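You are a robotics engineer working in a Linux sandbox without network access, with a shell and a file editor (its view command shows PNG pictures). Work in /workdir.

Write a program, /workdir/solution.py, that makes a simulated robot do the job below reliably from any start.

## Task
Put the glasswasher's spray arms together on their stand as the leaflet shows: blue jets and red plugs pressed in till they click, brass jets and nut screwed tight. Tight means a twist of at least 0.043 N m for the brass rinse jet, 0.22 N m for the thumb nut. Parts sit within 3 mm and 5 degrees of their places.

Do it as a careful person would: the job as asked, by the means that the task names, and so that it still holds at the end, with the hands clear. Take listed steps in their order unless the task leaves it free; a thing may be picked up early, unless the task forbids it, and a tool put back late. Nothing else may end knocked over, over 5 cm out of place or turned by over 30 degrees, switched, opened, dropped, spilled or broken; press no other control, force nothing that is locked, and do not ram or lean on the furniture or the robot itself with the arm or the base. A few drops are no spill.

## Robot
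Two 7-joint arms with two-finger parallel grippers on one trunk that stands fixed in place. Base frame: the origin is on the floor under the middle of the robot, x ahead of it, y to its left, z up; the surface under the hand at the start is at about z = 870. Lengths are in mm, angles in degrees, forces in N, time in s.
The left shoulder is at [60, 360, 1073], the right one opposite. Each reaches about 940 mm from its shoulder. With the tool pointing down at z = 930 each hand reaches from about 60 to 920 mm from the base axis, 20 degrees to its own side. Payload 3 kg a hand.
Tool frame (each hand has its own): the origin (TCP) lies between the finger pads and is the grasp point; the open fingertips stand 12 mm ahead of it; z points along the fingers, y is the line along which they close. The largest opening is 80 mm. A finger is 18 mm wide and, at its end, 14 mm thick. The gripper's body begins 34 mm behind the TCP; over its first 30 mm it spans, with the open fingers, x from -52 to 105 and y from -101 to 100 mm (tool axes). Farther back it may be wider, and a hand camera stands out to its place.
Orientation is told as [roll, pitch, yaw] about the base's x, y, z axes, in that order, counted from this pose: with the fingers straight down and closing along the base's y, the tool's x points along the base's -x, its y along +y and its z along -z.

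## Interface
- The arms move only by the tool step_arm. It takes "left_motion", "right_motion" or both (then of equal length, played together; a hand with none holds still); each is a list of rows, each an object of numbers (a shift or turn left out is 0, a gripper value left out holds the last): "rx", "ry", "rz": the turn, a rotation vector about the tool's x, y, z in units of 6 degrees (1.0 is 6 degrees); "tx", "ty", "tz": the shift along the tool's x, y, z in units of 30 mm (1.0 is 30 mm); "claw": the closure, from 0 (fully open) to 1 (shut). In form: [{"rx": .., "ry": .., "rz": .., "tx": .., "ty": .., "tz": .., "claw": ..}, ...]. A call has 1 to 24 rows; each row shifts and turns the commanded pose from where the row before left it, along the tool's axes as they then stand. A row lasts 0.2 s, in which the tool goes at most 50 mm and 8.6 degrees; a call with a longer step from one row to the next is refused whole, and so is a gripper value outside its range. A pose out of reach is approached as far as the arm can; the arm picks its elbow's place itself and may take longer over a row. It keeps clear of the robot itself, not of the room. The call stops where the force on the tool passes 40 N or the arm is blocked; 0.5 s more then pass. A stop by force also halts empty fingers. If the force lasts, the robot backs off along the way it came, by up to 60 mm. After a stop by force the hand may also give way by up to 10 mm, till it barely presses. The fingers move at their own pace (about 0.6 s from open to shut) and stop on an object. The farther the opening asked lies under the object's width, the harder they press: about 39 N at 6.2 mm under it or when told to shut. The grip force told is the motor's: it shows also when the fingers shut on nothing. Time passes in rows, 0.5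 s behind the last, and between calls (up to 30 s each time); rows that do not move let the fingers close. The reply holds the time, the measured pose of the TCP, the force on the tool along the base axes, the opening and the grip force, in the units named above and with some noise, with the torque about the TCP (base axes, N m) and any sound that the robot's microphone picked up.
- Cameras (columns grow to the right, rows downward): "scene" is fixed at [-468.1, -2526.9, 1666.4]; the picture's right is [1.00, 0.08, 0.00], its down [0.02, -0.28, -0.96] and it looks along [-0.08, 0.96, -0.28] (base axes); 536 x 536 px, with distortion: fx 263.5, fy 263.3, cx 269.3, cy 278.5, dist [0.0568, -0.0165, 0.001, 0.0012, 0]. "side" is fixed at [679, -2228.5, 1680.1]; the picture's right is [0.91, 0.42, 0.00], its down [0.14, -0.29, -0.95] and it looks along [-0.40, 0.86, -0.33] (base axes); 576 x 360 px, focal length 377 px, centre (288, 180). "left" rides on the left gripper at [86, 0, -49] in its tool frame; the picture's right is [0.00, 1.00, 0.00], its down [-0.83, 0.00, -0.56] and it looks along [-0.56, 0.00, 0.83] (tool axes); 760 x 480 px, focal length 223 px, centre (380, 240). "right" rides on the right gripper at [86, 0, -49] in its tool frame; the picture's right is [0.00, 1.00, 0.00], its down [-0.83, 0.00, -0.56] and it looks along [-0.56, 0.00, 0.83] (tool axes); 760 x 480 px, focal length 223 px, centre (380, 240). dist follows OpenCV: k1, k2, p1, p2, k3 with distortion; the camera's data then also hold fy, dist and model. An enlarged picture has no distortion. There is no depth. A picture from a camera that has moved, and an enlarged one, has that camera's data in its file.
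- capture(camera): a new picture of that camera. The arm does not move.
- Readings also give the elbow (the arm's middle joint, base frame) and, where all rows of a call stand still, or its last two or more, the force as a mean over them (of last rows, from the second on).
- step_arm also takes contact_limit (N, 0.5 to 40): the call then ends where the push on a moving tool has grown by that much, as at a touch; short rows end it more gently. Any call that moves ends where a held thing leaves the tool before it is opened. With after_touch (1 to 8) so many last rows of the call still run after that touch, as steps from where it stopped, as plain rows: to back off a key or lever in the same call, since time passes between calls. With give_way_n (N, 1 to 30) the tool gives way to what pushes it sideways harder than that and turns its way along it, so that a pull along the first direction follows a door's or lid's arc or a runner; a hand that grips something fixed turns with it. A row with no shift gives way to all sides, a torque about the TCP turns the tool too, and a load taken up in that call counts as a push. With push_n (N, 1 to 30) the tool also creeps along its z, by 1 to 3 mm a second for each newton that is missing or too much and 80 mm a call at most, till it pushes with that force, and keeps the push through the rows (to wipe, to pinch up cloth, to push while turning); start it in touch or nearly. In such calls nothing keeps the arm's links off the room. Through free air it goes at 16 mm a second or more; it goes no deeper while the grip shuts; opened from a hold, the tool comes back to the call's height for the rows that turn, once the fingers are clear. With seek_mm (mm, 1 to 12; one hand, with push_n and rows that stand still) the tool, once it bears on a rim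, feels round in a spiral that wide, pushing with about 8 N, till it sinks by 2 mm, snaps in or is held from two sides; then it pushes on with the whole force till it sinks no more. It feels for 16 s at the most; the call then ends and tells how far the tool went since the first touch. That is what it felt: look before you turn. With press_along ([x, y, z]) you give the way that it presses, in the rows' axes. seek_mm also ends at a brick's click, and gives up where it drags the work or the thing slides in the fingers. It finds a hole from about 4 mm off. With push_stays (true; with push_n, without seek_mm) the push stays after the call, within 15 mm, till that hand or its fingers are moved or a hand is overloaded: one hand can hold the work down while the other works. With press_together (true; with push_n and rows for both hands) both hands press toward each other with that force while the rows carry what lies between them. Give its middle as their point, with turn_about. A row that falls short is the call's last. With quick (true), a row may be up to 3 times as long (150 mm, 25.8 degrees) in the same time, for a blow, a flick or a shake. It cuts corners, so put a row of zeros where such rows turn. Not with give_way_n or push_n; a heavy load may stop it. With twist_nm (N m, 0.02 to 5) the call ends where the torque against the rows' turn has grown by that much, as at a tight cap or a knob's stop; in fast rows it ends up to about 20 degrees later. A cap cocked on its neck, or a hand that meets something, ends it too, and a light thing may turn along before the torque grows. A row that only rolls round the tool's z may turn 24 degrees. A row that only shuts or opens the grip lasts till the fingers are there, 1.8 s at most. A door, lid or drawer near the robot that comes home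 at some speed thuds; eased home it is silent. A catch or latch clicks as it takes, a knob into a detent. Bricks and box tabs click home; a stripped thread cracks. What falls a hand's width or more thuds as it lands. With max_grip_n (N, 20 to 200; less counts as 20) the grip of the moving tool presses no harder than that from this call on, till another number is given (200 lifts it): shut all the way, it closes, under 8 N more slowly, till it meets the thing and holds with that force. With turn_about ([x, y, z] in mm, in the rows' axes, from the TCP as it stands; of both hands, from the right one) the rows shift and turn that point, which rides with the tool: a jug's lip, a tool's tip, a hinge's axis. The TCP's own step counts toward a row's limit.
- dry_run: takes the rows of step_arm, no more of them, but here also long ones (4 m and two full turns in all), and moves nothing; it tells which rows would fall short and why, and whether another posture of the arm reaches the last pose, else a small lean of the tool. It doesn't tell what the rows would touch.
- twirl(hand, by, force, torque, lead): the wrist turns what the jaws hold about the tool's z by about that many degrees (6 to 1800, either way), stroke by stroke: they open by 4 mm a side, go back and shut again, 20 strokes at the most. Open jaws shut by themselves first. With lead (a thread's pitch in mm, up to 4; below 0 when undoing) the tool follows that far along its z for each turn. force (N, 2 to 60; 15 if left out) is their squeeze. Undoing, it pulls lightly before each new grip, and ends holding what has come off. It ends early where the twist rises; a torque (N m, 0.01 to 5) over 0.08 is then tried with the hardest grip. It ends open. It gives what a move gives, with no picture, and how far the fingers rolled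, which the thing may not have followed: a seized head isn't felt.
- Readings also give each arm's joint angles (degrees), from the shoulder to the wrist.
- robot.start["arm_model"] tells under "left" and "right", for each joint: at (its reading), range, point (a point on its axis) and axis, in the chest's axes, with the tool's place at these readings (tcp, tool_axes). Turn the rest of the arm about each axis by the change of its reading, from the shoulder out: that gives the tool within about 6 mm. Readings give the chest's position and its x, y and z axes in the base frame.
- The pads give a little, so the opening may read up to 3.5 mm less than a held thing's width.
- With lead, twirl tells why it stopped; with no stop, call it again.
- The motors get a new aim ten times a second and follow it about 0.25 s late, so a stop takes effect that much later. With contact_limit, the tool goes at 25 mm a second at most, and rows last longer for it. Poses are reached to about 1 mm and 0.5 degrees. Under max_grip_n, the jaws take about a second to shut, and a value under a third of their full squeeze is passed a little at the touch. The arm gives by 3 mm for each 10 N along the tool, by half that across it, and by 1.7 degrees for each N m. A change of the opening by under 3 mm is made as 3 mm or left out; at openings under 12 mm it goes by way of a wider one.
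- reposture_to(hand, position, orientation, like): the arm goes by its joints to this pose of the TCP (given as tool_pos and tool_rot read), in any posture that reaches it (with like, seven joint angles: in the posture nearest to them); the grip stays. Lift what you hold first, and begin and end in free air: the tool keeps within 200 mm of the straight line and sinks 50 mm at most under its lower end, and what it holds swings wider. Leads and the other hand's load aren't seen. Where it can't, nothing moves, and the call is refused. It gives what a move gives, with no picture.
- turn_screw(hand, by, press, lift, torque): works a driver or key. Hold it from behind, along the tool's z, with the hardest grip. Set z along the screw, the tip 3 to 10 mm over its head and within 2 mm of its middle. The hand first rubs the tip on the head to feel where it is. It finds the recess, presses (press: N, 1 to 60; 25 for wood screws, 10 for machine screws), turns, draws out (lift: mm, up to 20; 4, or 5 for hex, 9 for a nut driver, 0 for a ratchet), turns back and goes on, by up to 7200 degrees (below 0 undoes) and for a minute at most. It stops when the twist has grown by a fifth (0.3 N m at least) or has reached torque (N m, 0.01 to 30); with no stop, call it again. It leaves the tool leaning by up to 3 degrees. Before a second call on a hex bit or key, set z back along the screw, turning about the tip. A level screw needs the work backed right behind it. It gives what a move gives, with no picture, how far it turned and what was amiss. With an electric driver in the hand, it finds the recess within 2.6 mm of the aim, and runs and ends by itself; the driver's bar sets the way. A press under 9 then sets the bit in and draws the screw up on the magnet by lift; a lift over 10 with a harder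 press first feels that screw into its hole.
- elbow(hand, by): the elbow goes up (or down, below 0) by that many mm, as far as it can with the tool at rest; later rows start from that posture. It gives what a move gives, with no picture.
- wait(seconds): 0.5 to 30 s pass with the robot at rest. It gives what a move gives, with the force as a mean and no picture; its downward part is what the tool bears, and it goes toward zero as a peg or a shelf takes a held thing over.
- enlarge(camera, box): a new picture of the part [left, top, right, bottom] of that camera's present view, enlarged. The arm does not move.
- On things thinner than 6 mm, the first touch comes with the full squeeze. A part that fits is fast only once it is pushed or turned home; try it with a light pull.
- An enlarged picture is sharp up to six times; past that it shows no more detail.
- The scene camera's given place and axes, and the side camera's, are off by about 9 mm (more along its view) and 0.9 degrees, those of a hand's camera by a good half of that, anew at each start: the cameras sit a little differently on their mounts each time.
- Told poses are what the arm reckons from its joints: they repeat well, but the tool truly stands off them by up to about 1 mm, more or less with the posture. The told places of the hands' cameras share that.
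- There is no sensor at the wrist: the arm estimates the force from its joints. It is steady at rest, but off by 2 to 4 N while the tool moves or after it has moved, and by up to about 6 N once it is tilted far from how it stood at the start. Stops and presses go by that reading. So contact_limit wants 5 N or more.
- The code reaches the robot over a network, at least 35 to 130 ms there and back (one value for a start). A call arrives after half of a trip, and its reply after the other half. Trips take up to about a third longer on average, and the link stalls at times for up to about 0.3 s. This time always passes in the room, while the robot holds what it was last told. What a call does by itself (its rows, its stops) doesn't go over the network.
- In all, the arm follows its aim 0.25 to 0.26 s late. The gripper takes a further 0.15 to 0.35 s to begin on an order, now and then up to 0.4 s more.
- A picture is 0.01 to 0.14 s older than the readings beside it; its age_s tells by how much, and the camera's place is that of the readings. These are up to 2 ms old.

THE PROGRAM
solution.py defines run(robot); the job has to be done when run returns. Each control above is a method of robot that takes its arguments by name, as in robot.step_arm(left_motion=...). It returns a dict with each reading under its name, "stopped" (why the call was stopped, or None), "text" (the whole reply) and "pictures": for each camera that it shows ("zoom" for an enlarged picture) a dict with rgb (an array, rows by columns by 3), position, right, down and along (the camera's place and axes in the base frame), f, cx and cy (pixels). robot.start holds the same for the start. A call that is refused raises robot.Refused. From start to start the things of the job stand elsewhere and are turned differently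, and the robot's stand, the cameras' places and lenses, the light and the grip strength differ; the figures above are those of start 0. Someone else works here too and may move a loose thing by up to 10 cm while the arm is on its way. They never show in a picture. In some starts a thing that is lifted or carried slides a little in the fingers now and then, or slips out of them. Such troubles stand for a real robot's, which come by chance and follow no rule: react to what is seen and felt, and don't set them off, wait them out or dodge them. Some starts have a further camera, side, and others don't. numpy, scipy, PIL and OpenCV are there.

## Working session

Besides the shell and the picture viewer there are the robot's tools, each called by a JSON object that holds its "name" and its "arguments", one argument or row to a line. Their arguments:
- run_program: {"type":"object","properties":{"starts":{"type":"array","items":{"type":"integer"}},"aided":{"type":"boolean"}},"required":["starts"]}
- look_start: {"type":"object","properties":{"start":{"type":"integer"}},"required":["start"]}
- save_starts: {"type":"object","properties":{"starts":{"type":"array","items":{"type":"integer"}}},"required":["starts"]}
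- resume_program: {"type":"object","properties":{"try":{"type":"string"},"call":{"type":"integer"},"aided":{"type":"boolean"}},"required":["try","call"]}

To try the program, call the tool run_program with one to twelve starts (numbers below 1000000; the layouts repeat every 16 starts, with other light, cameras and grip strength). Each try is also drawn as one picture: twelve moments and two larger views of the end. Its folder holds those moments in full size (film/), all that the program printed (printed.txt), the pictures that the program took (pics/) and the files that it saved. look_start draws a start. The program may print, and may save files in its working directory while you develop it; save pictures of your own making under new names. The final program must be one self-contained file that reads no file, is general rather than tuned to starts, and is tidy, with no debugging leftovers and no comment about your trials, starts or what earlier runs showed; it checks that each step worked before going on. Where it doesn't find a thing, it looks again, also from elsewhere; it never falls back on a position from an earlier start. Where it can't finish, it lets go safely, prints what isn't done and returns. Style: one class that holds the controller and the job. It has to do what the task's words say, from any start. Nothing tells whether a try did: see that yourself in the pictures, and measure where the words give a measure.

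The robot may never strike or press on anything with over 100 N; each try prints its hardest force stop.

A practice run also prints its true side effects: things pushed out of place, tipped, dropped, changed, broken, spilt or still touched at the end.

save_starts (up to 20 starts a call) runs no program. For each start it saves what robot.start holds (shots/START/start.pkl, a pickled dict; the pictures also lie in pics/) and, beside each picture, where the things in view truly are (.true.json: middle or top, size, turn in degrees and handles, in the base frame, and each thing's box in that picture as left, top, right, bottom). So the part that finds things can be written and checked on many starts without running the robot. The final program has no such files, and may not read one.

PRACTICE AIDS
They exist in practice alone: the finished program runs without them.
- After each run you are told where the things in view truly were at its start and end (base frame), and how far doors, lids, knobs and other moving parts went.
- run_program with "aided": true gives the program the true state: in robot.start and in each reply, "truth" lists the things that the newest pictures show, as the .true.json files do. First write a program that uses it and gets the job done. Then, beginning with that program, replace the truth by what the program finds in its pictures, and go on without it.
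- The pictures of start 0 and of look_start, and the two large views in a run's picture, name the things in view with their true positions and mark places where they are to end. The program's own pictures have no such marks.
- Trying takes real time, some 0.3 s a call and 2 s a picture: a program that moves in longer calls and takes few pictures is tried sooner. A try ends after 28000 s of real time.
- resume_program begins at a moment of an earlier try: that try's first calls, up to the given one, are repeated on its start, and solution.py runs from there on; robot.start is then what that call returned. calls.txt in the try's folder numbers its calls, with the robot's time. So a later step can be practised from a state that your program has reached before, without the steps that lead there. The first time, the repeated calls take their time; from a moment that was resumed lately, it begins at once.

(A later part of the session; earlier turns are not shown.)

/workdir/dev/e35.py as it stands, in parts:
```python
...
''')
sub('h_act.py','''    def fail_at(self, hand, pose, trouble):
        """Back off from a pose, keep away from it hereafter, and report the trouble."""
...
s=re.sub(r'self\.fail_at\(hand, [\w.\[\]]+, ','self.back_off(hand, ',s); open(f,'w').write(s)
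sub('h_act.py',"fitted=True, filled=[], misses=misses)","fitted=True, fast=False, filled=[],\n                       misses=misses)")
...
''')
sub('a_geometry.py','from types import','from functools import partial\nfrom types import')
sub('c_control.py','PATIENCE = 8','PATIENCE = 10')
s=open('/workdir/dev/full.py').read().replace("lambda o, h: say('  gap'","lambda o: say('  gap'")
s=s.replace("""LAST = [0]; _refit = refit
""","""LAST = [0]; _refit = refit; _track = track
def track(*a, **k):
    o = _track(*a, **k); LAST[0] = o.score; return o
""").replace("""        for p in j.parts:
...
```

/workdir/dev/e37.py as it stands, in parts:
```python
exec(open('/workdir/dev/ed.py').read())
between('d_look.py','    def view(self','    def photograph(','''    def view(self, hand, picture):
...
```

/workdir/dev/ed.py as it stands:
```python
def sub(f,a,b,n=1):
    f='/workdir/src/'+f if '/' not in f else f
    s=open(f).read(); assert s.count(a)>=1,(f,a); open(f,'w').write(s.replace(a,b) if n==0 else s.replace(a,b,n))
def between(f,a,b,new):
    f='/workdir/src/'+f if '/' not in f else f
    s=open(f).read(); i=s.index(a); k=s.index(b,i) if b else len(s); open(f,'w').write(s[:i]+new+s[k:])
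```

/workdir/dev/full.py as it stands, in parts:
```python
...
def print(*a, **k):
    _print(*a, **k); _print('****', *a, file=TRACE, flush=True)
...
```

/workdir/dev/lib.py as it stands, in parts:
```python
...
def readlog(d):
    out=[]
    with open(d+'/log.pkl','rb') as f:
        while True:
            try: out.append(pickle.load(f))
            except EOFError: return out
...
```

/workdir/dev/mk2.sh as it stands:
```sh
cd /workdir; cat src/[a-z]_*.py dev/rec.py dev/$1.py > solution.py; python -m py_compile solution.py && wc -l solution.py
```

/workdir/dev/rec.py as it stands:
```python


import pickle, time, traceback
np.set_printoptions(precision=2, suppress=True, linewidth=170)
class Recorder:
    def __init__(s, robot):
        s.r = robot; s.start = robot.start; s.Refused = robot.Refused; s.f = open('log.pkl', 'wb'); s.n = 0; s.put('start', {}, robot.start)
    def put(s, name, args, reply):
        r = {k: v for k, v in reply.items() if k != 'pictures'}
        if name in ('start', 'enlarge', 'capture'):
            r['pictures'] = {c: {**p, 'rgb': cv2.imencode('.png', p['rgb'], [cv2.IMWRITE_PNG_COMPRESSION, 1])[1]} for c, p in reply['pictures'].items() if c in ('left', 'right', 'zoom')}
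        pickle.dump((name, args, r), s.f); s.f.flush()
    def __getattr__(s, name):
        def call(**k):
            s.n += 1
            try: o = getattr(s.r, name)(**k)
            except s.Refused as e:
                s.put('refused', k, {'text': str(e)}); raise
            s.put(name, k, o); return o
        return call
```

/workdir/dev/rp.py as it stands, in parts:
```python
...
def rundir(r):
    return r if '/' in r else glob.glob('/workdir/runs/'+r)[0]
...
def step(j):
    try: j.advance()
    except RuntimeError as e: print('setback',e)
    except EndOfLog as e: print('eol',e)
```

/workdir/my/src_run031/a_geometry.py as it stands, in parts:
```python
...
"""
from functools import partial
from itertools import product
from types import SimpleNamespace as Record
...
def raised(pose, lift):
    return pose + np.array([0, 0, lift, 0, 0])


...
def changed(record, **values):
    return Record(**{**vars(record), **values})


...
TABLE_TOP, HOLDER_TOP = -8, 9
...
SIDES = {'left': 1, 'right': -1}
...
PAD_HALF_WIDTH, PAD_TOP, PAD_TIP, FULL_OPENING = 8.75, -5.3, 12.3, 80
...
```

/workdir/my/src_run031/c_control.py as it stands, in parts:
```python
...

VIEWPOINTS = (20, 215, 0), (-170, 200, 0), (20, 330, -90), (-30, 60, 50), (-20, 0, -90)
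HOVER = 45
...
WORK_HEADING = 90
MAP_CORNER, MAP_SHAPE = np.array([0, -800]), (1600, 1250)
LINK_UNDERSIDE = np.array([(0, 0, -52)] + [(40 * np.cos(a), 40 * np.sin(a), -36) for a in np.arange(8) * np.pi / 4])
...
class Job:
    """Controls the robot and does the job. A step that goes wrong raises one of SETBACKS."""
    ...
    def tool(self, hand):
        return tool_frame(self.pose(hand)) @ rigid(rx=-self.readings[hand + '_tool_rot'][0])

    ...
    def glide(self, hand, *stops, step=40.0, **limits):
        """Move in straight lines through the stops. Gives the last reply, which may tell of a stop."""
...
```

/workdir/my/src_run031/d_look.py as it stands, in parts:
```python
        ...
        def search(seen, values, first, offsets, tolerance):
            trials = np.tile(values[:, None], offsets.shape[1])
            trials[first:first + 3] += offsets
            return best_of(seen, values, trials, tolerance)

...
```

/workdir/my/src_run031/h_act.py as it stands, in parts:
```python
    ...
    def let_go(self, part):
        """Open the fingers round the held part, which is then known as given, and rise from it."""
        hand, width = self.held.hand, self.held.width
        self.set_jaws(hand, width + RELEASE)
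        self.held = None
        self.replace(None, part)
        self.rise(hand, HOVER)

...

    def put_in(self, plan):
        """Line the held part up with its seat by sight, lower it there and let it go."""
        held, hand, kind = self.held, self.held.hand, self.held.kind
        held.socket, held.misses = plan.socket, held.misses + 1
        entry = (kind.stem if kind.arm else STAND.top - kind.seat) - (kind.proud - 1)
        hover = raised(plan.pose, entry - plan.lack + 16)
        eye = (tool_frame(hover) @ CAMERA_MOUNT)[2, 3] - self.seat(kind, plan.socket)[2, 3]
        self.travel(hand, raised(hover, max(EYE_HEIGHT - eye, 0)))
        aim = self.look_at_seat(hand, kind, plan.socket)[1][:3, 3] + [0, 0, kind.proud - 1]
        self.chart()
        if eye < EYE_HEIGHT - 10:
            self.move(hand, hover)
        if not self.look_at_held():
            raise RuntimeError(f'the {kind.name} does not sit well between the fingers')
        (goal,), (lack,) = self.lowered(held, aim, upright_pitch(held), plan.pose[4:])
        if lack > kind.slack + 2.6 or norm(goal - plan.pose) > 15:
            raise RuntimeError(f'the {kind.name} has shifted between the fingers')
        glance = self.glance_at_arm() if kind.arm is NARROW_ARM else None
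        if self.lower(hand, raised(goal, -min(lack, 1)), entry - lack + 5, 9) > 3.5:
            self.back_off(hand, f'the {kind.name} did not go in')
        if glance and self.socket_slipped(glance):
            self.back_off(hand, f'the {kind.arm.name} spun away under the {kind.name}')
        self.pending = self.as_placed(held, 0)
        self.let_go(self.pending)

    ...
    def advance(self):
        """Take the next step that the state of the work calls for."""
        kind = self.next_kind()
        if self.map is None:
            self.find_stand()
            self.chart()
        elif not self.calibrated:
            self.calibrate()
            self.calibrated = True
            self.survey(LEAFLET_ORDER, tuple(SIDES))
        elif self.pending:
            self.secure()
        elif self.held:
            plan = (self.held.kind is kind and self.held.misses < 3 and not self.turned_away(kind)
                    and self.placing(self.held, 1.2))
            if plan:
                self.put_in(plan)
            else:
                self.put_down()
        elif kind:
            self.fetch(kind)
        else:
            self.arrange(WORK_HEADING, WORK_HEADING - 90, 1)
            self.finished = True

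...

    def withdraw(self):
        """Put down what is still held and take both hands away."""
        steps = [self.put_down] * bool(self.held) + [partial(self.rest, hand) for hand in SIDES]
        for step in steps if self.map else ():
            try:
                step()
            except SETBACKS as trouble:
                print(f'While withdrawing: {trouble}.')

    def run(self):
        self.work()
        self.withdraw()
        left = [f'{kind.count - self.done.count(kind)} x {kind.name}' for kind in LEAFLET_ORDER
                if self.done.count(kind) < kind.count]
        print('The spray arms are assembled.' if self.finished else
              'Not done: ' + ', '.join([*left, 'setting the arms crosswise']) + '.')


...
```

```bash
cd /workdir; cat > dev/u39.py <<'E'
import glob,re,collections,numpy as np
for d in sorted(glob.glob('runs/02[1239]_*')+glob.glob('runs/031_*')):
    try: L=open(d+'/trace.txt').read().split('\n')
    except: continue
    kind=sq=mv=held=None; n=0
    for l in L:
        m=re.search(r'PICK (\w+ \w+|washer) .*? t(\d+)',l)
        if m: kind=m[1]; t=m[2]; mv='lift'; n+=1; sq=None; held=''
        m=re.search(r'got .* w(\S+) (True|False)',l)
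        if m: sq=m[2]
        if re.search(r'\] DOWN',l): mv='DOWN'
        if re.search(r'\] IN ',l): mv='IN'
        m=re.search(r'held (\[.*?\]) p(\S+) y(\S+) -> (\[.*?\]) p(\S+) y(\S+) s(\S+)',l)
        if m and sq=='True':
            a,b=np.array(eval(m[1])),np.array(eval(m[4]))
            if np.linalg.norm(a-b)>2.2 or abs((float(m[2])-float(m[5])+90)%180-90)>5: print(d[5:],n,kind,mv,l.split('held')[1])
E
python dev/u39.py
```

```text
021_start5 1 white ring IN  [1.0, 0.0, 6.9] p-5.0 y-0.0 -> [-1.5, -0.0, 6.7] p-5.0 y-0.5 s0.62
021_start5 4 blue jet DOWN  [-3.6, 0.0, 7.4] p90.1 y-0.0 -> [-4.2, 0.1, 4.7] p90.0 y0.4 s0.75
021_start5 15 blue jet IN  [5.8, 0.0, 13.7] p-55.3 y-0.0 -> [3.2, -0.1, 12.6] p-55.1 y-0.1 s0.55
021_start5 16 blue jet IN  [3.3, 0.0, 14.7] p-45.0 y-0.0 -> [2.0, -0.1, 12.3] p-44.7 y-0.0 s0.61
021_start5 20 green sleeve IN  [0.5, 0.0, 20.3] p-0.4 y-0.0 -> [-1.7, -0.0, 20.2] p-0.4 y-0.3 s0.74
021_start5 26 brass jet DOWN  [-2.0, 0.0, 8.3] p95.1 y-0.1 -> [-4.6, -0.0, 7.4] p97.1 y0.0 s0.77
021_start5 29 brass jet IN  [3.5, -0.0, 15.2] p-45.2 y0.0 -> [1.5, -0.1, 13.6] p-45.2 y-0.0 s0.61
021_start5 33 brass jet DOWN  [5.8, -0.0, 12.6] p-60.2 y0.0 -> [3.3, -0.1, 11.6] p-60.1 y0.2 s0.69
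021_start5 34 brass jet IN  [2.5, 0.0, 14.2] p-45.4 y-0.0 -> [1.4, -0.2, 12.3] p-46.2 y-0.0 s0.53
021_start5 35 brass jet IN  [3.0, -0.0, 14.4] p-44.8 y0.0 -> [1.3, -0.1, 12.6] p-44.7 y-0.1 s0.62
021_start5 36 washer IN  [1.8, -0.0, 12.0] p-5.0 y0.0 -> [-0.6, -0.0, 11.8] p-5.0 y-1.0 s0.50
021_start5 39 thumb nut IN  [-3.5, -0.0, 15.6] p-0.2 y0.0 -> [-5.9, -0.2, 15.3] p-0.3 y0.0 s0.84
021_start6 9 blue jet IN  [1.5, 0.0, 15.1] p-40.1 y-0.0 -> [8.1, 0.4, 18.5] p-44.4 y-2.2 s0.41
021_start7 6 blue jet DOWN  [4.3, 0.0, 8.7] p-90.0 y-0.0 -> [3.2, 0.2, 6.3] p-89.9 y-1.2 s0.62
022_start11 11 blue jet DOWN  [-8.1, 0.0, 5.5] p125.0 y-0.0 -> [-6.7, 0.0, 3.8] p125.3 y-0.0 s0.73
022_start8 3 wide arm IN  [11.0, -0.0, 23.6] p-25.2 y0.0 -> [13.8, 0.2, 29.0] p-25.2 y0.1 s0.56
022_start8 7 blue jet IN  [1.9, 0.0, 15.3] p-39.5 y-0.0 -> [1.8, -0.1, 18.0] p-39.2 y0.2 s0.51
023_start17 16 narrow arm IN  [0.5, 0.0, 15.2] p-0.2 y-0.0 -> [0.4, 0.1, 19.5] p-0.2 y-0.1 s0.70
023_start19 2 blue jet DOWN  [-2.9, 0.0, 10.7] p75.6 y-0.0 -> [-7.1, 0.7, 15.2] p58.8 y-3.3 s0.56
023_start19 4 brass jet DOWN  [-1.6, 0.0, 9.1] p70.0 y-0.0 -> [-2.1, -0.1, 11.1] p64.4 y-0.3 s0.68
023_start29 7 blue jet DOWN  [9.4, -0.0, 10.7] p-74.9 y0.0 -> [15.7, 1.2, 10.6] p-83.8 y-8.1 s0.61
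029_start32 2 brass jet DOWN  [1.7, -0.0, 11.8] p-55.0 y0.1 -> [4.2, -0.2, 13.3] p-52.9 y1.0 s0.54
029_start34 4 wide arm IN  [-0.6, 0.0, 14.4] p0.3 y-0.0 -> [4.3, -0.5, 7.9] p0.7 y3.6 s0.60
029_start35 28 thumb nut DOWN  [-10.5, 0.0, -0.8] p89.9 y-0.0 -> [-10.2, -0.0, 2.3] p73.3 y0.9 s0.57
029_start37 11 blue jet DOWN  [3.2, 0.0, 9.1] p-84.8 y-0.0 -> [3.7, 0.1, 6.0] p-84.7 y0.2 s0.70
031_start40 13 blue jet IN  [1.6, 0.0, 14.8] p-40.0 y-0.0 -> [2.6, 0.2, 16.8] p-38.1 y-1.9 s0.66
031_start40 21 brass jet IN  [1.5, -0.0, 13.6] p-39.9 y0.1 -> [3.7, 0.1, 15.8] p-42.1 y-0.1 s0.51
031_start41 22 brass jet IN  [1.7, -0.0, 14.6] p-40.0 y0.0 -> [4.2, -0.3, 17.2] p-40.8 y1.3 s0.50
031_start42 9 blue jet IN  [2.1, -0.0, 14.5] p-40.0 y0.0 -> [4.1, 0.0, 17.2] p-39.8 y-0.3 s0.53
031_start43 18 narrow arm IN  [-0.1, -0.0, 15.5] p-0.3 y0.0 -> [-0.5, -0.1, 18.6] p-0.1 y0.3 s0.67
031_start44 13 blue jet DOWN  [2.8, -0.0, 9.4] p-100.0 y0.1 -> [4.9, 0.0, 8.6] p-100.4 y-0.5 s0.63
031_start47 4 blue jet DOWN  [5.9, 0.0, 8.0] p-95.0 y-0.1 -> [10.3, 0.0, 7.7] p-91.9 y-0.2 s0.67
031_start47 20 brass jet IN  [2.1, -0.0, 14.0] p-40.1 y0.0 -> [0.0, -0.0, 15.4] p-38.0 y-0.1 s0.58
```

```bash
cd /workdir; cat > dev/u40.py <<'E'
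exec(open('/workdir/dev/rp.py').read())
for run,n in (('031_start41',594),('031_start42',562),('031_start43',85),('031_start45',78),('031_start45',247),('031_start45',574),('031_start47',513)):
    log=readlog(rundir(run))
    print('==',run,n)
    for k in range(n-4,n+2):
        nm,a,r=log[k]; h='left' if 'left' in log[n][2]['stopped'] else 'right'
        if nm=='step_arm':
            rows=a.get(h+'_motion',[]); v=np.array([[x.get(c,0) for c in ('tx','ty','tz','rx','ry','rz')] for x in rows])
            print(k,nm,len(rows),r['time_s'],r[h+'_tool_pos'],r[h+'_tool_rot'],r[h+'_gripper_width'],r[h+'_finger_force'],r[h+'_force'],r.get('heard'))
            if k==n: print('   mm',(norm(v[:,:3],axis=1)*30).round().astype(int),'deg',(norm(v[:,3:],axis=1)*6).round().astype(int))
E
python dev/u40.py
```

```text
== 031_start41 594
594 step_arm 0 1346.4 [379.5, 429.8, 1166.7] [0.0, -0.3, -0.2] 23.0 0.0 [1.9, 2.3, -1.7] NoneTraceback (most recent call last):
  File "/workdir/dev/u40.py", line 10, in <module>
    if k==n: print('   mm',(norm(v[:,:3],axis=1)*30).round().astype(int),'deg',(norm(v[:,3:],axis=1)*6).round().astype(int))
                                 ~^^^^^^
IndexError: too many indices for array: array is 1-dimensional, but 2 were indexed
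```

```bash
cd /workdir; sed -i "s/'left' in log/'left hand' in log/" dev/u40.py; python dev/u40.py
```

```text
== 031_start41 594
594 step_arm 20 1346.4 [441.9, -25.7, 912.5] [0.0, -20.1, 105.0] 0.0 29.4 [0.2, 1.8, -1.3] None
   mm [ 9  0 29 30 31 24 24 25 26 27 26 27 27 33 34 34 37 37  0  0] deg [0 0 7 7 7 7 7 7 7 7 7 7 7 7 7 7 4 4 0 0]
== 031_start42 562
558 step_arm 1 1264.5 [794.4, -189.5, 893.5] [0.0, -0.1, 134.6] 18.2 39.9 [2.1, 0.6, 1.7] None
559 step_arm 3 1265.8 [794.2, -189.7, 918.8] [0.0, -0.1, 134.5] 18.2 39.8 [2.1, -0.4, 1.9] None
562 step_arm 24 1271.1 [586.4, -33.9, 952.9] [0.0, -0.1, -0.8] 0.0 30.9 [2.4, 0.0, 1.9] thud
   mm [32 32  0 17 17 17 16 15 14 14 14 14 14 14 14 14 18 18 18 18 18 18 18 18] deg [0 0 0 7 7 7 7 7 7 7 7 7 7 7 7 7 7 7 7 7 7 7 7 7]
== 031_start43 85
81 step_arm 1 225.7 [694.0, 47.9, 893.6] [-0.2, 0.3, 58.2] 13.7 35.9 [0.8, 2.1, -1.0] None
82 step_arm 3 227.0 [693.9, 47.4, 919.1] [-0.2, 0.4, 58.2] 13.7 35.9 [0.4, 0.3, 0.1] None
85 step_arm 20 232.1 [498.6, -356.0, 908.0] [-0.2, 0.2, 165.0] 0.0 28.2 [-1.4, 2.0, 0.3] None
   mm [30 30  0 35 35 35 30 30 30 33 33 33 33 33 33 33 33 33  0  0] deg [0 0 0 7 7 7 7 7 7 7 7 7 7 7 7 7 7 7 0 0]
== 031_start45 78
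75 step_arm 3 193.8 [751.1, 150.4, 922.0] [0.2, 30.0, -109.9] 56.1 0.0 [1.6, -1.9, 0.6] None
76 step_arm 8 196.0 [750.8, 150.9, 902.9] [0.2, 30.0, -110.0] 56.1 0.0 [1.5, -1.4, 1.6] None
77 step_arm 1 197.6 [750.9, 150.8, 903.1] [-0.1, 29.9, -109.9] 45.0 36.9 [-0.2, -0.5, 1.2] None
78 step_arm 3 198.8 [750.9, 150.5, 928.7] [-0.1, 29.8, -110.0] 31.5 0.0 [0.1, -1.5, -1.4] None
   mm [13 10  3] deg [0 0 0]
== 031_start45 247
243 step_arm 1 498.5 [568.4, 232.8, 893.1] [0.0, 0.1, -65.9] 18.6 37.2 [1.1, -2.6, 1.4] None
244 step_arm 3 499.7 [568.3, 232.9, 918.7] [0.0, 0.1, -65.9] 18.6 36.9 [1.6, -1.1, -0.9] None
247 step_arm 11 501.6 [512.7, 143.2, 929.2] [-0.1, 0.1, -50.0] 0.0 28.9 [0.8, -0.5, 0.7] None
   mm [ 0  0 35 35 34 34 35 35 35  0  0] deg [0 0 5 5 5 5 5 5 5 0 0]
== 031_start45 574
570 step_arm 1 1081.6 [535.4, -249.3, 893.0] [-0.2, -0.1, 26.7] 13.5 37.2 [-1.1, 0.4, 3.1] None
571 step_arm 3 1082.8 [535.4, -249.2, 918.0] [0.2, -0.3, 26.7] 13.5 37.4 [-0.2, -0.1, -2.1] None
574 step_arm 13 1084.8 [492.5, -122.8, 914.0] [-0.4, -0.1, 35.1] 0.0 28.1 [0.7, -2.1, 0.5] None
   mm [ 0  0 32 32 32 32 32 32 32 32 32  0  0] deg [0 0 2 2 2 2 2 2 2 2 2 0 0]
== 031_start47 513
509 step_arm 1 999.6 [637.6, -272.8, 893.7] [0.1, -0.4, 37.0] 13.7 31.3 [-0.1, -0.1, 0.8] None
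510 step_arm 3 1000.8 [638.4, -272.8, 918.7] [0.0, -0.4, 37.0] 13.7 31.7 [0.3, -0.1, -0.1] None
513 step_arm 13 1002.7 [606.1, -183.3, 970.1] [-0.3, -0.1, 54.1] 0.0 24.1 [-1.2, 0.7, 1.4] None
   mm [38  0 35 33 33 33 33 36 36 36 36  0  0] deg [0 0 6 6 6 6 6 6 6 6 6 0 0]
```

```bash
cd /workdir; cat > dev/u41.py <<'E'
exec(open('/workdir/dev/rp.py').read())
run=sys.argv[1]; log=readlog(rundir(run))
for k in range(int(sys.argv[2]),int(sys.argv[3])):
    nm,a,r=log[k]
    if nm=='step_arm':
        h='left' if 'left_motion' in a else 'right'
        print(k,h,len(a[h+'_motion']),a.get('contact_limit'),r['time_s'],r[h+'_tool_pos'],r[h+'_tool_rot'],r[h+'_gripper_width'],r[h+'_force'],r.get('heard'),(r['stopped'] or '')[:110])
E
python dev/u41.py 031_start45 455 497; grep -n "press" runs/0{29,31}_*/trace.txt | grep -c True;  grep -n "press" runs/0{21,22,23,29,31}_*/trace.txt | grep False
```

```text
456 left 3 None 826.2 [605.0, -112.4, 974.1] [0.1, -0.2, -59.6] 19.5 [1.7, -1.4, 1.9] None 
457 left 8 9 828.4 [604.9, -112.5, 962.9] [-0.3, 0.1, -60.1] 19.5 [2.9, -1.4, 2.9] None 
458 left 1 None 829.5 [605.0, -112.4, 962.7] [-0.3, 0.1, -60.1] 28.5 [2.9, -1.4, 2.4] None 
459 left 4 None 830.9 [605.0, -112.4, 1008.1] [0.3, 0.4, -60.0] 28.5 [2.0, -1.0, 0.6] None 
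460 left 1 None 831.6 [604.9, -112.6, 1008.2] [0.4, 0.3, -60.1] 28.5 [2.0, -1.1, 0.4] None 
462 left 5 None 833.3 [604.6, -112.1, 996.3] [-0.3, 0.2, -60.1] 28.5 [2.3, -0.7, 0.6] None 
464 left 1 None 834.8 [604.6, -112.0, 996.5] [-0.3, 0.1, -59.6] 0.0 [2.3, -0.4, 0.9] None 
465 left 2 None 835.7 [605.3, -112.5, 975.9] [0.1, -0.1, -60.1] 0.0 [1.5, -2.2, 1.2] None 
466 left 21 22 839.7 [605.9, -112.6, 963.3] [0.2, -0.2, -60.0] 0.0 [0.6, -1.0, 6.4] None stopped in row 17 (left hand): the force on the tool changed by as much as was asked; the commanded pose now l
467 left 2 None 840.7 [605.2, -112.3, 979.6] [0.1, -0.1, -60.0] 0.0 [1.6, -2.3, -1.0] None 
468 left 1 None 841.4 [605.6, -112.8, 983.3] [-0.4, -0.2, -60.1] 0.0 [0.7, -0.4, -1.0] None 
469 left 2 None 842.4 [605.4, -111.6, 976.5] [0.2, -0.2, -60.1] 0.0 [1.2, -0.2, 0.8] None 
470 left 21 28 847.0 [608.7, -114.3, 962.7] [0.3, -0.9, -60.1] 0.0 [-0.3, 2.7, 14.5] None stopped in row 20 (left hand): the force on the tool changed by as much as was asked; the commanded pose now l
471 left 3 None 848.1 [607.0, -115.9, 976.0] [0.0, -0.8, -60.2] 0.0 [0.1, -0.8, 0.4] None 
472 left 1 None 848.8 [608.6, -113.8, 982.8] [0.0, -0.8, -60.2] 0.0 [0.1, -0.9, -0.4] None 
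473 left 2 None 849.8 [605.6, -112.0, 976.5] [-0.2, -0.1, -59.7] 0.0 [-0.8, 1.0, 1.1] None 
474 left 21 34 854.5 [606.5, -118.6, 952.6] [0.3, -0.9, -60.4] 0.0 [2.4, -8.7, 29.2] None 
475 left 3 None 855.7 [605.2, -112.2, 964.9] [-0.2, 0.0, -60.1] 0.0 [1.6, -2.5, 1.4] None 
476 left 2 None 856.6 [607.3, -118.5, 983.6] [-0.3, -1.1, -60.4] 0.0 [0.8, 0.3, 0.2] None 
477 left 2 None 857.6 [604.8, -112.2, 997.3] [0.1, -1.0, -60.3] 0.0 [2.2, -2.8, -0.3] None 
479 left 5 None 859.2 [604.5, -112.1, 998.5] [0.1, 0.1, -60.4] 0.0 [1.6, -2.9, -0.3] None 
482 left 13 None 862.8 [574.6, 95.7, 1126.9] [-0.1, 0.0, 0.4] 0.0 [2.5, -2.9, 1.0] None 
484 left 1 None 864.5 [574.6, 95.5, 1126.9] [-0.1, 0.0, 0.3] 30.0 [2.4, -3.0, 1.0] None 
486 left 16 None 868.3 [605.3, -110.3, 997.9] [0.1, 0.2, -30.0] 30.0 [1.0, 0.3, 1.1] None 
488 left 1 None 869.8 [605.3, -110.3, 998.0] [0.1, 0.2, -30.0] 0.0 [0.9, 0.3, 1.1] None 
489 left 2 None 870.7 [606.0, -111.5, 976.4] [-0.3, -0.1, -30.0] 0.0 [0.1, -1.4, 1.9] None 
490 left 21 22 874.6 [607.1, -111.9, 962.6] [0.2, -0.7, -30.0] 0.0 [1.4, -2.0, 8.0] snap stopped in row 16 (left hand): the force on the tool changed by as much as was asked; the commanded pose now l
491 left 3 None 875.7 [606.2, -111.6, 980.1] [-0.1, -0.3, -30.0] 0.0 [0.4, -1.4, -1.9] None 
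492 left 1 None 876.5 [606.9, -111.9, 983.7] [0.2, -0.6, -30.0] 0.0 [1.3, -1.2, -1.0] None 
493 left 2 None 877.4 [605.5, -111.4, 998.5] [0.2, -0.6, -30.0] 0.0 [2.6, -1.0, -0.9] None 
495 left 5 None 879.0 [606.2, -110.8, 997.9] [-0.5, -0.1, -30.0] 0.0 [1.6, -0.2, 0.8] None 
128
runs/023_start28/trace.txt:174:[432 778s]   press left False
runs/031_start45/trace.txt:190:[476 857s]   press left False
```

```bash
cd /workdir; export OMP_NUM_THREADS=1; cat > dev/u42.py <<'E'
exec(open('/workdir/dev/rp.py').read())
import collections
C=collections.Counter(); rows=[]
for d in sorted(glob.glob('runs/029_*')+glob.glob('runs/031_*')+glob.glob('runs/023_*')):
    log=readlog(d); prev=None
    for k,(nm,a,r) in enumerate(log):
        if nm=='step_arm':
            h='left' if 'left_motion' in a else 'right'
            if a.get('contact_limit') in (22,28,34):
                s='snap' in str(r.get('heard')); C[a['contact_limit'],s]+=1
                drift=norm(np.array(r[h+'_tool_pos'][:2])-prev[:2])
                rows.append((drift,d[5:],k,h,a['contact_limit'],s,r[h+'_tool_pos'],r[h+'_tool_rot'][2],r[h+'_joint angles']))
            prev=np.array(r[h+'_tool_pos'])
print(C)
for r in sorted(rows,key=lambda r:-r[0])[:14]: print(round(r[0],1),*r[1:])
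print()
for r in rows:
    if not r[5]: print(round(r[0],1),*r[1:])
E
python dev/u42.py
```

```text
Counter({(22, True): 183, (22, False): 3, (28, False): 2, (34, False): 2, (28, True): 1})
6.7 031_start45 474 left 34 False [606.5, -118.6, 952.6] -60.4 [56.6, 39.7, -20.5, 80.8, 14.9, 61.2, -27.0]
4.6 023_start17 386 right 22 True [659.5, -211.5, 962.3] 29.6 [24.1, 18.7, -10.9, 110.7, 4.5, 50.5, -18.7]
4.3 031_start45 470 left 28 False [608.7, -114.3, 962.7] -60.1 [57.0, 39.2, -21.7, 80.4, 15.4, 62.4, -27.3]
3.4 029_start39 358 left 22 True [663.3, 11.6, 963.0] -49.9 [31.1, 31.4, -1.3, 90.3, 0.8, 57.3, -20.3]
3.1 023_start31 289 right 22 True [707.0, -76.6, 974.6] 40.1 [18.4, 32.8, 6.6, 86.3, -4.5, 60.4, -13.9]
3.1 023_start28 422 left 22 False [605.0, -113.9, 960.5] -60.0 [47.5, 37.1, -8.5, 81.4, 5.7, 61.3, -22.0]
3.1 031_start47 427 right 22 True [707.6, -263.7, 962.6] 19.9 [40.5, 29.3, -36.8, 101.1, 21.2, 55.6, -24.6]
3.0 023_start19 421 right 22 True [710.0, -212.1, 961.8] 30.1 [14.6, 26.6, -2.1, 98.1, 1.4, 55.1, -18.2]
2.9 023_start29 130 left 22 True [606.8, 71.4, 973.6] -40.1 [24.8, 17.8, 3.3, 109.6, -1.3, 52.6, -11.4]
2.6 023_start18 417 left 22 True [660.3, 111.6, 960.5] -39.9 [33.4, 24.2, -12.2, 102.9, 6.5, 53.0, -21.5]
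2.6 029_start35 182 right 22 True [706.5, -122.7, 973.2] 40.0 [20.6, 29.5, -0.6, 91.7, 0.7, 58.2, -20.4]
2.5 029_start38 379 left 22 True [606.7, 262.2, 962.9] -29.7 [26.9, 9.1, -17.1, 124.7, 4.0, 45.9, -22.4]
2.5 031_start40 135 right 22 True [706.6, -172.1, 973.7] 39.7 [14.2, 26.7, 2.2, 96.1, -1.0, 56.6, -22.9]
2.4 029_start34 337 right 22 True [661.9, -133.7, 968.6] 40.2 [12.4, 22.2, 9.1, 104.3, -4.1, 53.2, -16.9]

3.1 023_start28 422 left 22 False [605.0, -113.9, 960.5] -60.0 [47.5, 37.1, -8.5, 81.4, 5.7, 61.3, -22.0]
1.8 023_start28 426 left 28 False [604.1, -113.5, 960.8] -60.0 [47.3, 36.7, -8.1, 82.2, 5.0, 60.6, -21.5]
1.6 023_start28 430 left 34 False [604.4, -113.1, 961.0] -59.8 [46.7, 36.8, -7.4, 81.9, 4.8, 61.0, -21.4]
1.6 023_start28 446 left 22 False [605.1, -112.3, 961.5] -29.5 [48.8, 37.0, -10.4, 81.8, 7.3, 61.2, 7.5]
0.6 031_start45 466 left 22 False [605.9, -112.6, 963.3] -60.0 [58.1, 39.1, -23.0, 80.7, 15.8, 63.2, -27.4]
4.3 031_start45 470 left 28 False [608.7, -114.3, 962.7] -60.1 [57.0, 39.2, -21.7, 80.4, 15.4, 62.4, -27.3]
6.7 031_start45 474 left 34 False [606.5, -118.6, 952.6] -60.4 [56.6, 39.7, -20.5, 80.8, 14.9, 61.2, -27.0]
```

```bash
cd /workdir; for n in 40 41 42 43 44 45 46 47; do echo "== $n"; awk '/PICK thumb nut/{f=1} f' runs/031_start$n/trace.txt | grep -E "inspect|TURN|gap|twirl" | cut -c1-150 | tail -12; done
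```

```text
== 40
[680 1513s]   gap 6.91 t0.2 s0.78
[683 1584s]   twirl 1020.0 7 None 
[684 1649s]   twirl 900.0 6 None 
[685 1686s]   twirl 261.0 4 the twist at the wrist rose to the torque asked for 
[686 1700s]   twirl 0.0 2 the twist at the wrist rose to the torque asked for 
[690 1703s]   gap -0.57 t0.2 s0.74
[693 1706s]   inspect [0. 0. 0.] ['90.5/0.8', '89.8/0.2'] s0.64
[693 1706s] TURN narrow arm right [-0.3, -97.0, 106.7, 0.0, 89.8] -> [-97.0, 1.9, 106.7, -0.0, -1.1]
[705 1728s]   inspect [0. 0. 0.] ['90.3/0.7', '0.3/0.3'] s0.64
== 41
[683 1592s]   gap 7.44 t0.3 s0.74
[686 1663s]   twirl 1020.0 7 None 
[687 1729s]   twirl 900.0 6 None 
[688 1766s]   twirl 260.0 4 the twist at the wrist rose to the torque asked for 
[689 1779s]   twirl 1.0 2 the twist at the wrist rose to the torque asked for 
[693 1783s]   gap -0.53 t1.2 s0.67
[696 1786s]   inspect [0. 0. 0.] ['90.2/0.8', '89.4/0.4'] s0.64
[696 1786s] TURN narrow arm right [-1.1, -97.0, 106.7, 0.0, 89.4] -> [-97.0, 1.9, 106.7, -0.0, -1.1]
[708 1809s]   inspect [0. 0. 0.] ['90.0/0.4', '-0.1/0.2'] s0.68
== 42
[679 1655s]   twirl 990.0 7 None 
[680 1720s]   twirl 900.0 6 None 
[681 1758s]   twirl 286.0 4 the twist at the wrist rose to the torque asked for 
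[682 1771s]   twirl 0.0 2 the twist at the wrist rose to the torque asked for 
[686 1775s]   gap -0.61 t0.7 s0.66
[689 1777s]   inspect [0. 0. 0.] ['87.2/0.7', '88.4/0.4'] s0.61
[689 1777s] TURN narrow arm right [-2.8, -97.0, 106.7, 0.0, 88.4] -> [-96.9, 4.3, 106.7, -0.0, -2.5]
[701 1800s]   inspect [0. 0. 0.] ['86.9/0.5', '-1.4/0.4'] s0.65
[701 1800s] TURN wide arm left [6.5, 120.8, 66.5, 0.0, -93.1] -> [-0.6, 121.0, 66.5, 0.0, -89.7]
[717 1826s]   inspect [0. 0. 0.] ['90.3/0.7', '1.4/0.3'] s0.62
[717 1826s] TURN narrow arm right [-97.0, -2.3, 106.7, 0.0, 1.4] -> [-97.0, 1.9, 106.7, -0.0, -1.1]
[729 1841s]   inspect [0. 0. 0.] ['90.3/0.6', '0.1/0.5'] s0.61
== 43
[694 1636s]   gap 7.35 t0.6 s0.69
[697 1708s]   twirl 1020.0 7 None 
[698 1775s]   twirl 900.0 6 None 
[699 1812s]   twirl 260.0 4 the twist at the wrist rose to the torque asked for 
[700 1825s]   twirl 1.0 2 the twist at the wrist rose to the torque asked for 
[704 1828s]   gap -0.31 t1.2 s0.61
[707 1832s]   inspect [0. 0. 0.] ['90.6/0.5', '-92.2/0.1'] s0.66
[707 1832s] TURN narrow arm right [-3.7, -96.9, 106.7, 0.0, 87.8] -> [-97.0, 1.9, 106.7, -0.0, -1.1]
[719 1853s]   inspect [0. 0. 0.] ['90.3/0.3', '-179.4/0.2'] s0.71
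== 44
[698 1583s]   gap 7.27 t0.1 s0.68
[701 1653s]   twirl 1020.0 7 None 
[702 1717s]   twirl 900.0 6 None 
[703 1754s]   twirl 260.0 4 the twist at the wrist rose to the torque asked for 
[704 1767s]   twirl 1.0 2 the twist at the wrist rose to the torque asked for 
[708 1770s]   gap -0.44 t0.9 s0.69
[713 1779s]   inspect [0. 0. 0.] ['90.2/0.7', '90.3/0.3'] s0.63
[713 1779s] TURN narrow arm left [-0.5, 97.0, 106.7, 0.0, -89.7] -> [-97.0, -1.9, 106.7, 0.0, 1.1]
[725 1802s]   inspect [0. 0. 0.] ['90.5/0.3', '-179.8/0.5'] s0.65
== 45
[796 1718s]   gap 7.44 t0.7 s0.72
[799 1788s]   twirl 1020.0 7 None 
[800 1853s]   twirl 890.0 6 None 
[801 1891s]   twirl 260.0 4 the twist at the wrist rose to the torque asked for 
[802 1905s]   twirl 22.0 2 the twist at the wrist rose to the torque asked for 
[806 1908s]   gap -0.42 t1.4 s0.64
[811 1916s]   inspect [0. 0. 0.] ['89.7/1.0', '87.8/0.6'] s0.67
[811 1916s] TURN narrow arm left [3.8, 96.9, 106.7, 0.0, -92.2] -> [-97.0, -1.9, 106.7, 0.0, 1.1]
[823 1938s]   inspect [0. 0. 0.] ['90.0/0.7', '-179.4/0.6'] s0.70
== 46
[698 1592s]   gap 7.35 t0.3 s0.71
[701 1662s]   twirl 1010.0 7 None 
[702 1726s]   twirl 900.0 6 None 
[703 1764s]   twirl 275.0 4 the twist at the wrist rose to the torque asked for 
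[704 1776s]   twirl 2.0 2 the twist at the wrist rose to the torque asked for 
[708 1779s]   gap -0.28 t1.4 s0.62
[711 1782s]   inspect [0. 0. 0.] ['90.1/0.6', '91.2/0.3'] s0.70
[711 1782s] TURN narrow arm right [-2.0, 97.0, 106.7, 0.0, 91.2] -> [97.0, -1.9, 106.7, -0.0, -1.1]
[723 1804s]   inspect [0. 0. 0.] ['89.8/0.5', '0.3/0.3'] s0.67
== 47
[708 1596s]   gap 7.31 t0.5 s0.69
[711 1666s]   twirl 1020.0 7 None 
[712 1731s]   twirl 900.0 6 None 
[713 1767s]   twirl 260.0 4 the twist at the wrist rose to the torque asked for 
[714 1780s]   twirl 1.0 2 the twist at the wrist rose to the torque asked for 
[718 1783s]   gap -0.38 t1.1 s0.64
[721 1786s]   inspect [0. 0. 0.] ['91.2/0.4', '89.9/0.5'] s0.70
[721 1786s] TURN narrow arm right [-0.2, -97.0, 106.7, 0.0, 89.9] -> [-97.0, 0.8, 106.7, -0.0, -0.5]
[733 1808s]   inspect [0. 0. 0.] ['91.1/0.4', '0.9/0.2'] s0.70
[733 1808s] TURN wide arm left [-2.2, 121.0, 66.5, 0.0, -88.9] -> [0.6, 121.0, 66.5, -0.0, -90.3]
[749 1835s]   inspect [0. 0. 0.] ['90.2/0.4', '0.0/0.3'] s0.69
```

View /workdir/runs/031_start44/film.png

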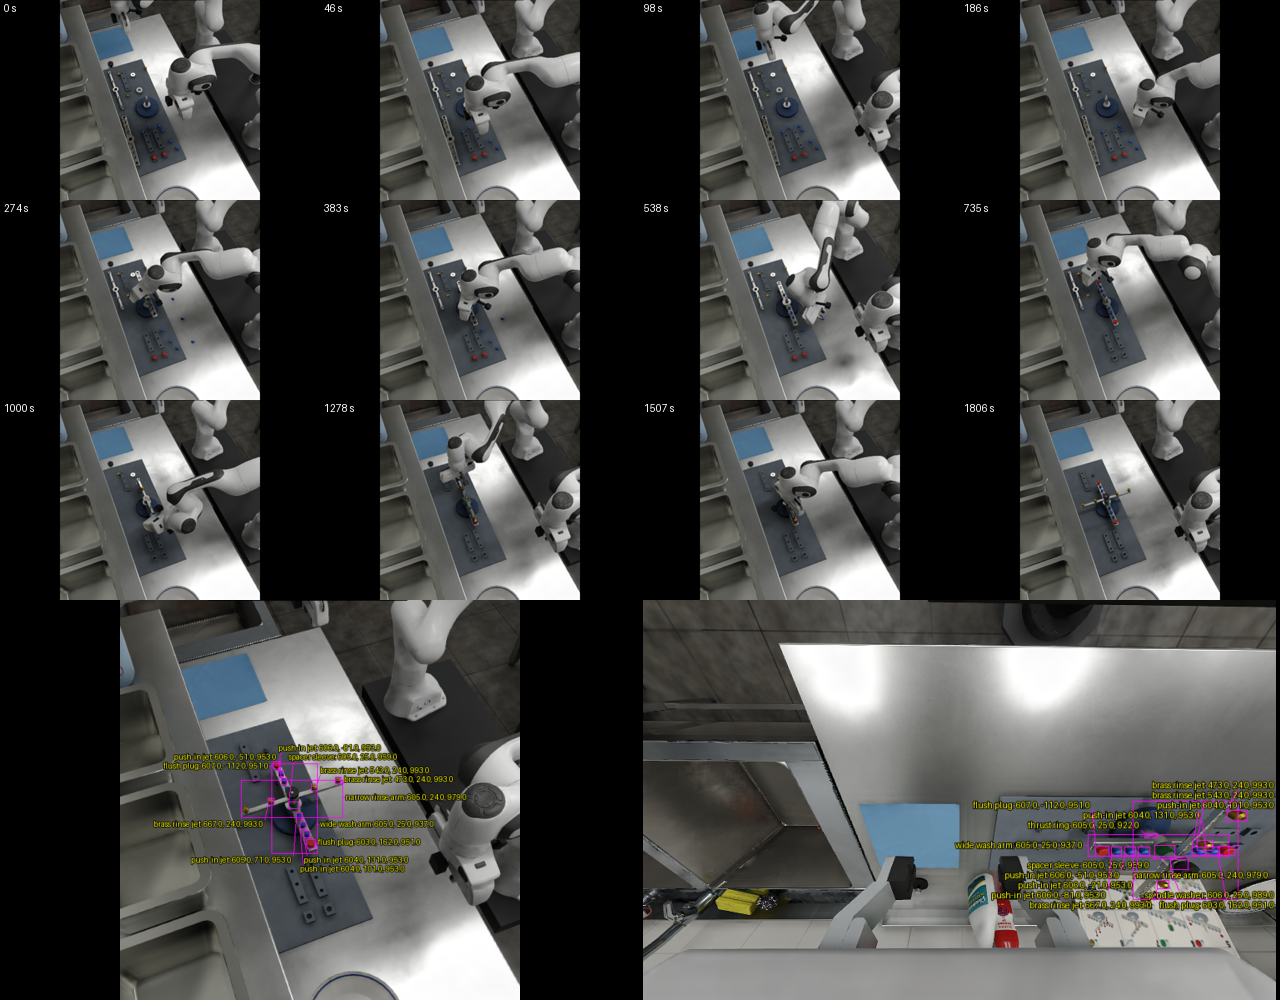

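```bash
cd /workdir; export OMP_NUM_THREADS=1; grep -n "partial" src/*; python - <<'E'
exec(open('/workdir/dev/ed.py').read())
sub('h_act.py','WORK_HEADING - 90, 1)','WORK_HEADING - 90, 0.7)')
between('h_act.py','    def withdraw(self):','    def run(self):','''    def withdraw(self):
        """Put down what is still held and take both hands away."""
        def attempt(step, *arguments):
            try:
                step(*arguments)
            except SETBACKS as trouble:
                print(f'While withdrawing: {trouble}.')

        for way in (self.put_down, self.put_down_here):
            if self.held:
                attempt(way)
        for hand in SIDES if self.map else ():
            attempt(self.rest, hand)

''')
sub('h_act.py','''    def put_in(self, plan):''','''    def put_down_here(self):
        """Let the held part go on whatever it meets straight under the hand."""
        held, pose = self.held, self.pose(self.held.hand)
        self.glide(held.hand, raised(pose, self.bench[2] + TABLE_TOP + PAD_TIP - pose[2]), step=4, contact_limit=8)
        self.let_go(changed(held, frame=self.tool(held.hand) @ held.frame))

    def put_in(self, plan):''')
sub('a_geometry.py','from functools import partial\n','')
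between('c_control.py','VIEWPOINTS =','MAP_CORNER','''VIEWPOINTS = (20, 215, 0), (-170, 200, 0), (20, 330, -90), (-30, 60, 50), (-20, 0, -90)  # x, y, yaw from the stand
HOVER = 45  # how far over its work a hand waits and looks
EYE_HEIGHT = 60  # how far over a seat the camera must be to judge it
RELEASE = 8  # how far the jaws open to let go
PAD_GIVE = 1.2  # how much less than a held part's width the opening reads
DETOUR = 10  # what a plan's cost rises by if the part has to be put down and gripped anew
PATIENCE = 10  # how many setbacks one part may take
SETBACKS = RuntimeError, ValueError
WORK_HEADING = 90  # how the arms stand while they are filled
''')
E
cat src/[a-z]_*.py > /tmp/all.py; python dev/lint.py; awk 'length>120' /tmp/all.py
cat > dev/giveup.py <<'E'


_pick = Job.pick
def pick(self, grip):
    _pick(self, grip)
    self.staging = self.placing = lambda *a: None
Job.pick = pick
E
cat src/[a-z]_*.py dev/giveup.py > solution.py
```

```text
src/a_geometry.py:9:from functools import partial
src/h_act.py:292:        steps = [self.put_down] * bool(self.held) + [partial(self.rest, hand) for hand in SIDES]
unused method __init__
unused global run
```

{"name": "run_program", "arguments": {
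  "starts": [0],
  "aided": true
}}

```text
start 0: the program ran to its end; ended at 135 s after 62 calls; force stops 0; side effects: none; picture: runs/032_start0/film.png
truly, at the start (base frame, mm): thrust ring middle [710.0, -100.0, 891.0], turned -90.0 degrees; wide wash arm middle [846.0, 256.0, 889.0], turned -82.0 degrees; spacer sleeve middle [710.0, -165.0, 889.0], turned -90.0 degrees; narrow rinse arm middle [840.0, -155.0, 887.0], turned -90.0 degrees; spindle washer middle [710.0, -225.0, 888.0], turned -90.0 degrees; push-in jet middle [643.0, 241.0, 885.0], turned 26.0 degrees; push-in jet middle [633.0, 287.0, 885.0], turned 180.0 degrees; push-in jet middle [758.0, 161.0, 885.0], turned -103.0 degrees; push-in jet middle [640.0, 184.0, 885.0], turned 179.0 degrees; push-in jet middle [608.0, 220.0, 879.0], turned -159.0 degrees; push-in jet middle [794.0, 54.0, 885.0], turned 173.0 degrees; flush plug middle [715.0, 325.0, 889.0], turned -90.0 degrees; flush plug middle [770.0, 325.0, 889.0], turned -90.0 degrees; brass rinse jet middle [863.0, 14.0, 885.0], turned -146.0 degrees; brass rinse jet middle [929.0, -193.0, 877.0], turned -35.0 degrees; brass rinse jet middle [622.0, -242.0, 885.0], turned -81.0 degrees
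truly, at the end (base frame, mm): thrust ring middle [710.0, -100.0, 891.0], turned -90.0 degrees; wide wash arm middle [846.0, 256.0, 889.0], turned -82.0 degrees; spacer sleeve middle [710.0, -165.0, 889.0], turned -90.0 degrees; narrow rinse arm middle [840.0, -155.0, 887.0], turned -90.0 degrees; spindle washer middle [710.0, -225.0, 888.0], turned -90.0 degrees; push-in jet middle [643.0, 246.0, 886.0], turned 89.0 degrees; push-in jet middle [631.0, 282.0, 886.0], turned -110.0 degrees; push-in jet middle [755.0, 156.0, 886.0], turned -122.0 degrees; push-in jet middle [635.0, 188.0, 886.0], turned 141.0 degrees; push-in jet middle [608.0, 220.0, 879.0], turned -159.0 degrees; push-in jet middle [794.0, 59.0, 886.0], turned 93.0 degrees; flush plug middle [715.0, 325.0, 889.0], turned -90.0 degrees; flush plug middle [770.0, 325.0, 889.0], turned -90.0 degrees; brass rinse jet middle [860.0, 19.0, 886.0], turned 126.0 degrees; brass rinse jet middle [929.0, -193.0, 877.0], turned -35.0 degrees; brass rinse jet middle [628.0, -241.0, 886.0], turned 8.0 degrees
Setback: there is no place to put the white ring down.
Setback: there is no place to put the white ring down.
Setback: there is no place to put the white ring down.
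Setback: there is no place to put the white ring down.
Setback: there is no place to put the white ring down.
Setback: there is no place to put the white ring down.
Setback: there is no place to put the white ring down.
Setback: there is no place to put the white ring down.
Setback: there is no place to put the white ring down.
Setback: there is no place to put the white ring down.
While withdrawing: there is no place to put the white ring down.
Not done: 1 x white ring, 1 x wide arm, 6 x blue jet, 2 x red plug, 1 x green sleeve, 1 x narrow arm, 4 x brass jet, 1 x washer, 1 x thumb nut, setting the arms crosswise.
```

```bash
cd /workdir; rm -rf my/src_run033; cp -r src my/src_run033; sh dev/mk2.sh full
```

```text
1949 solution.py
```

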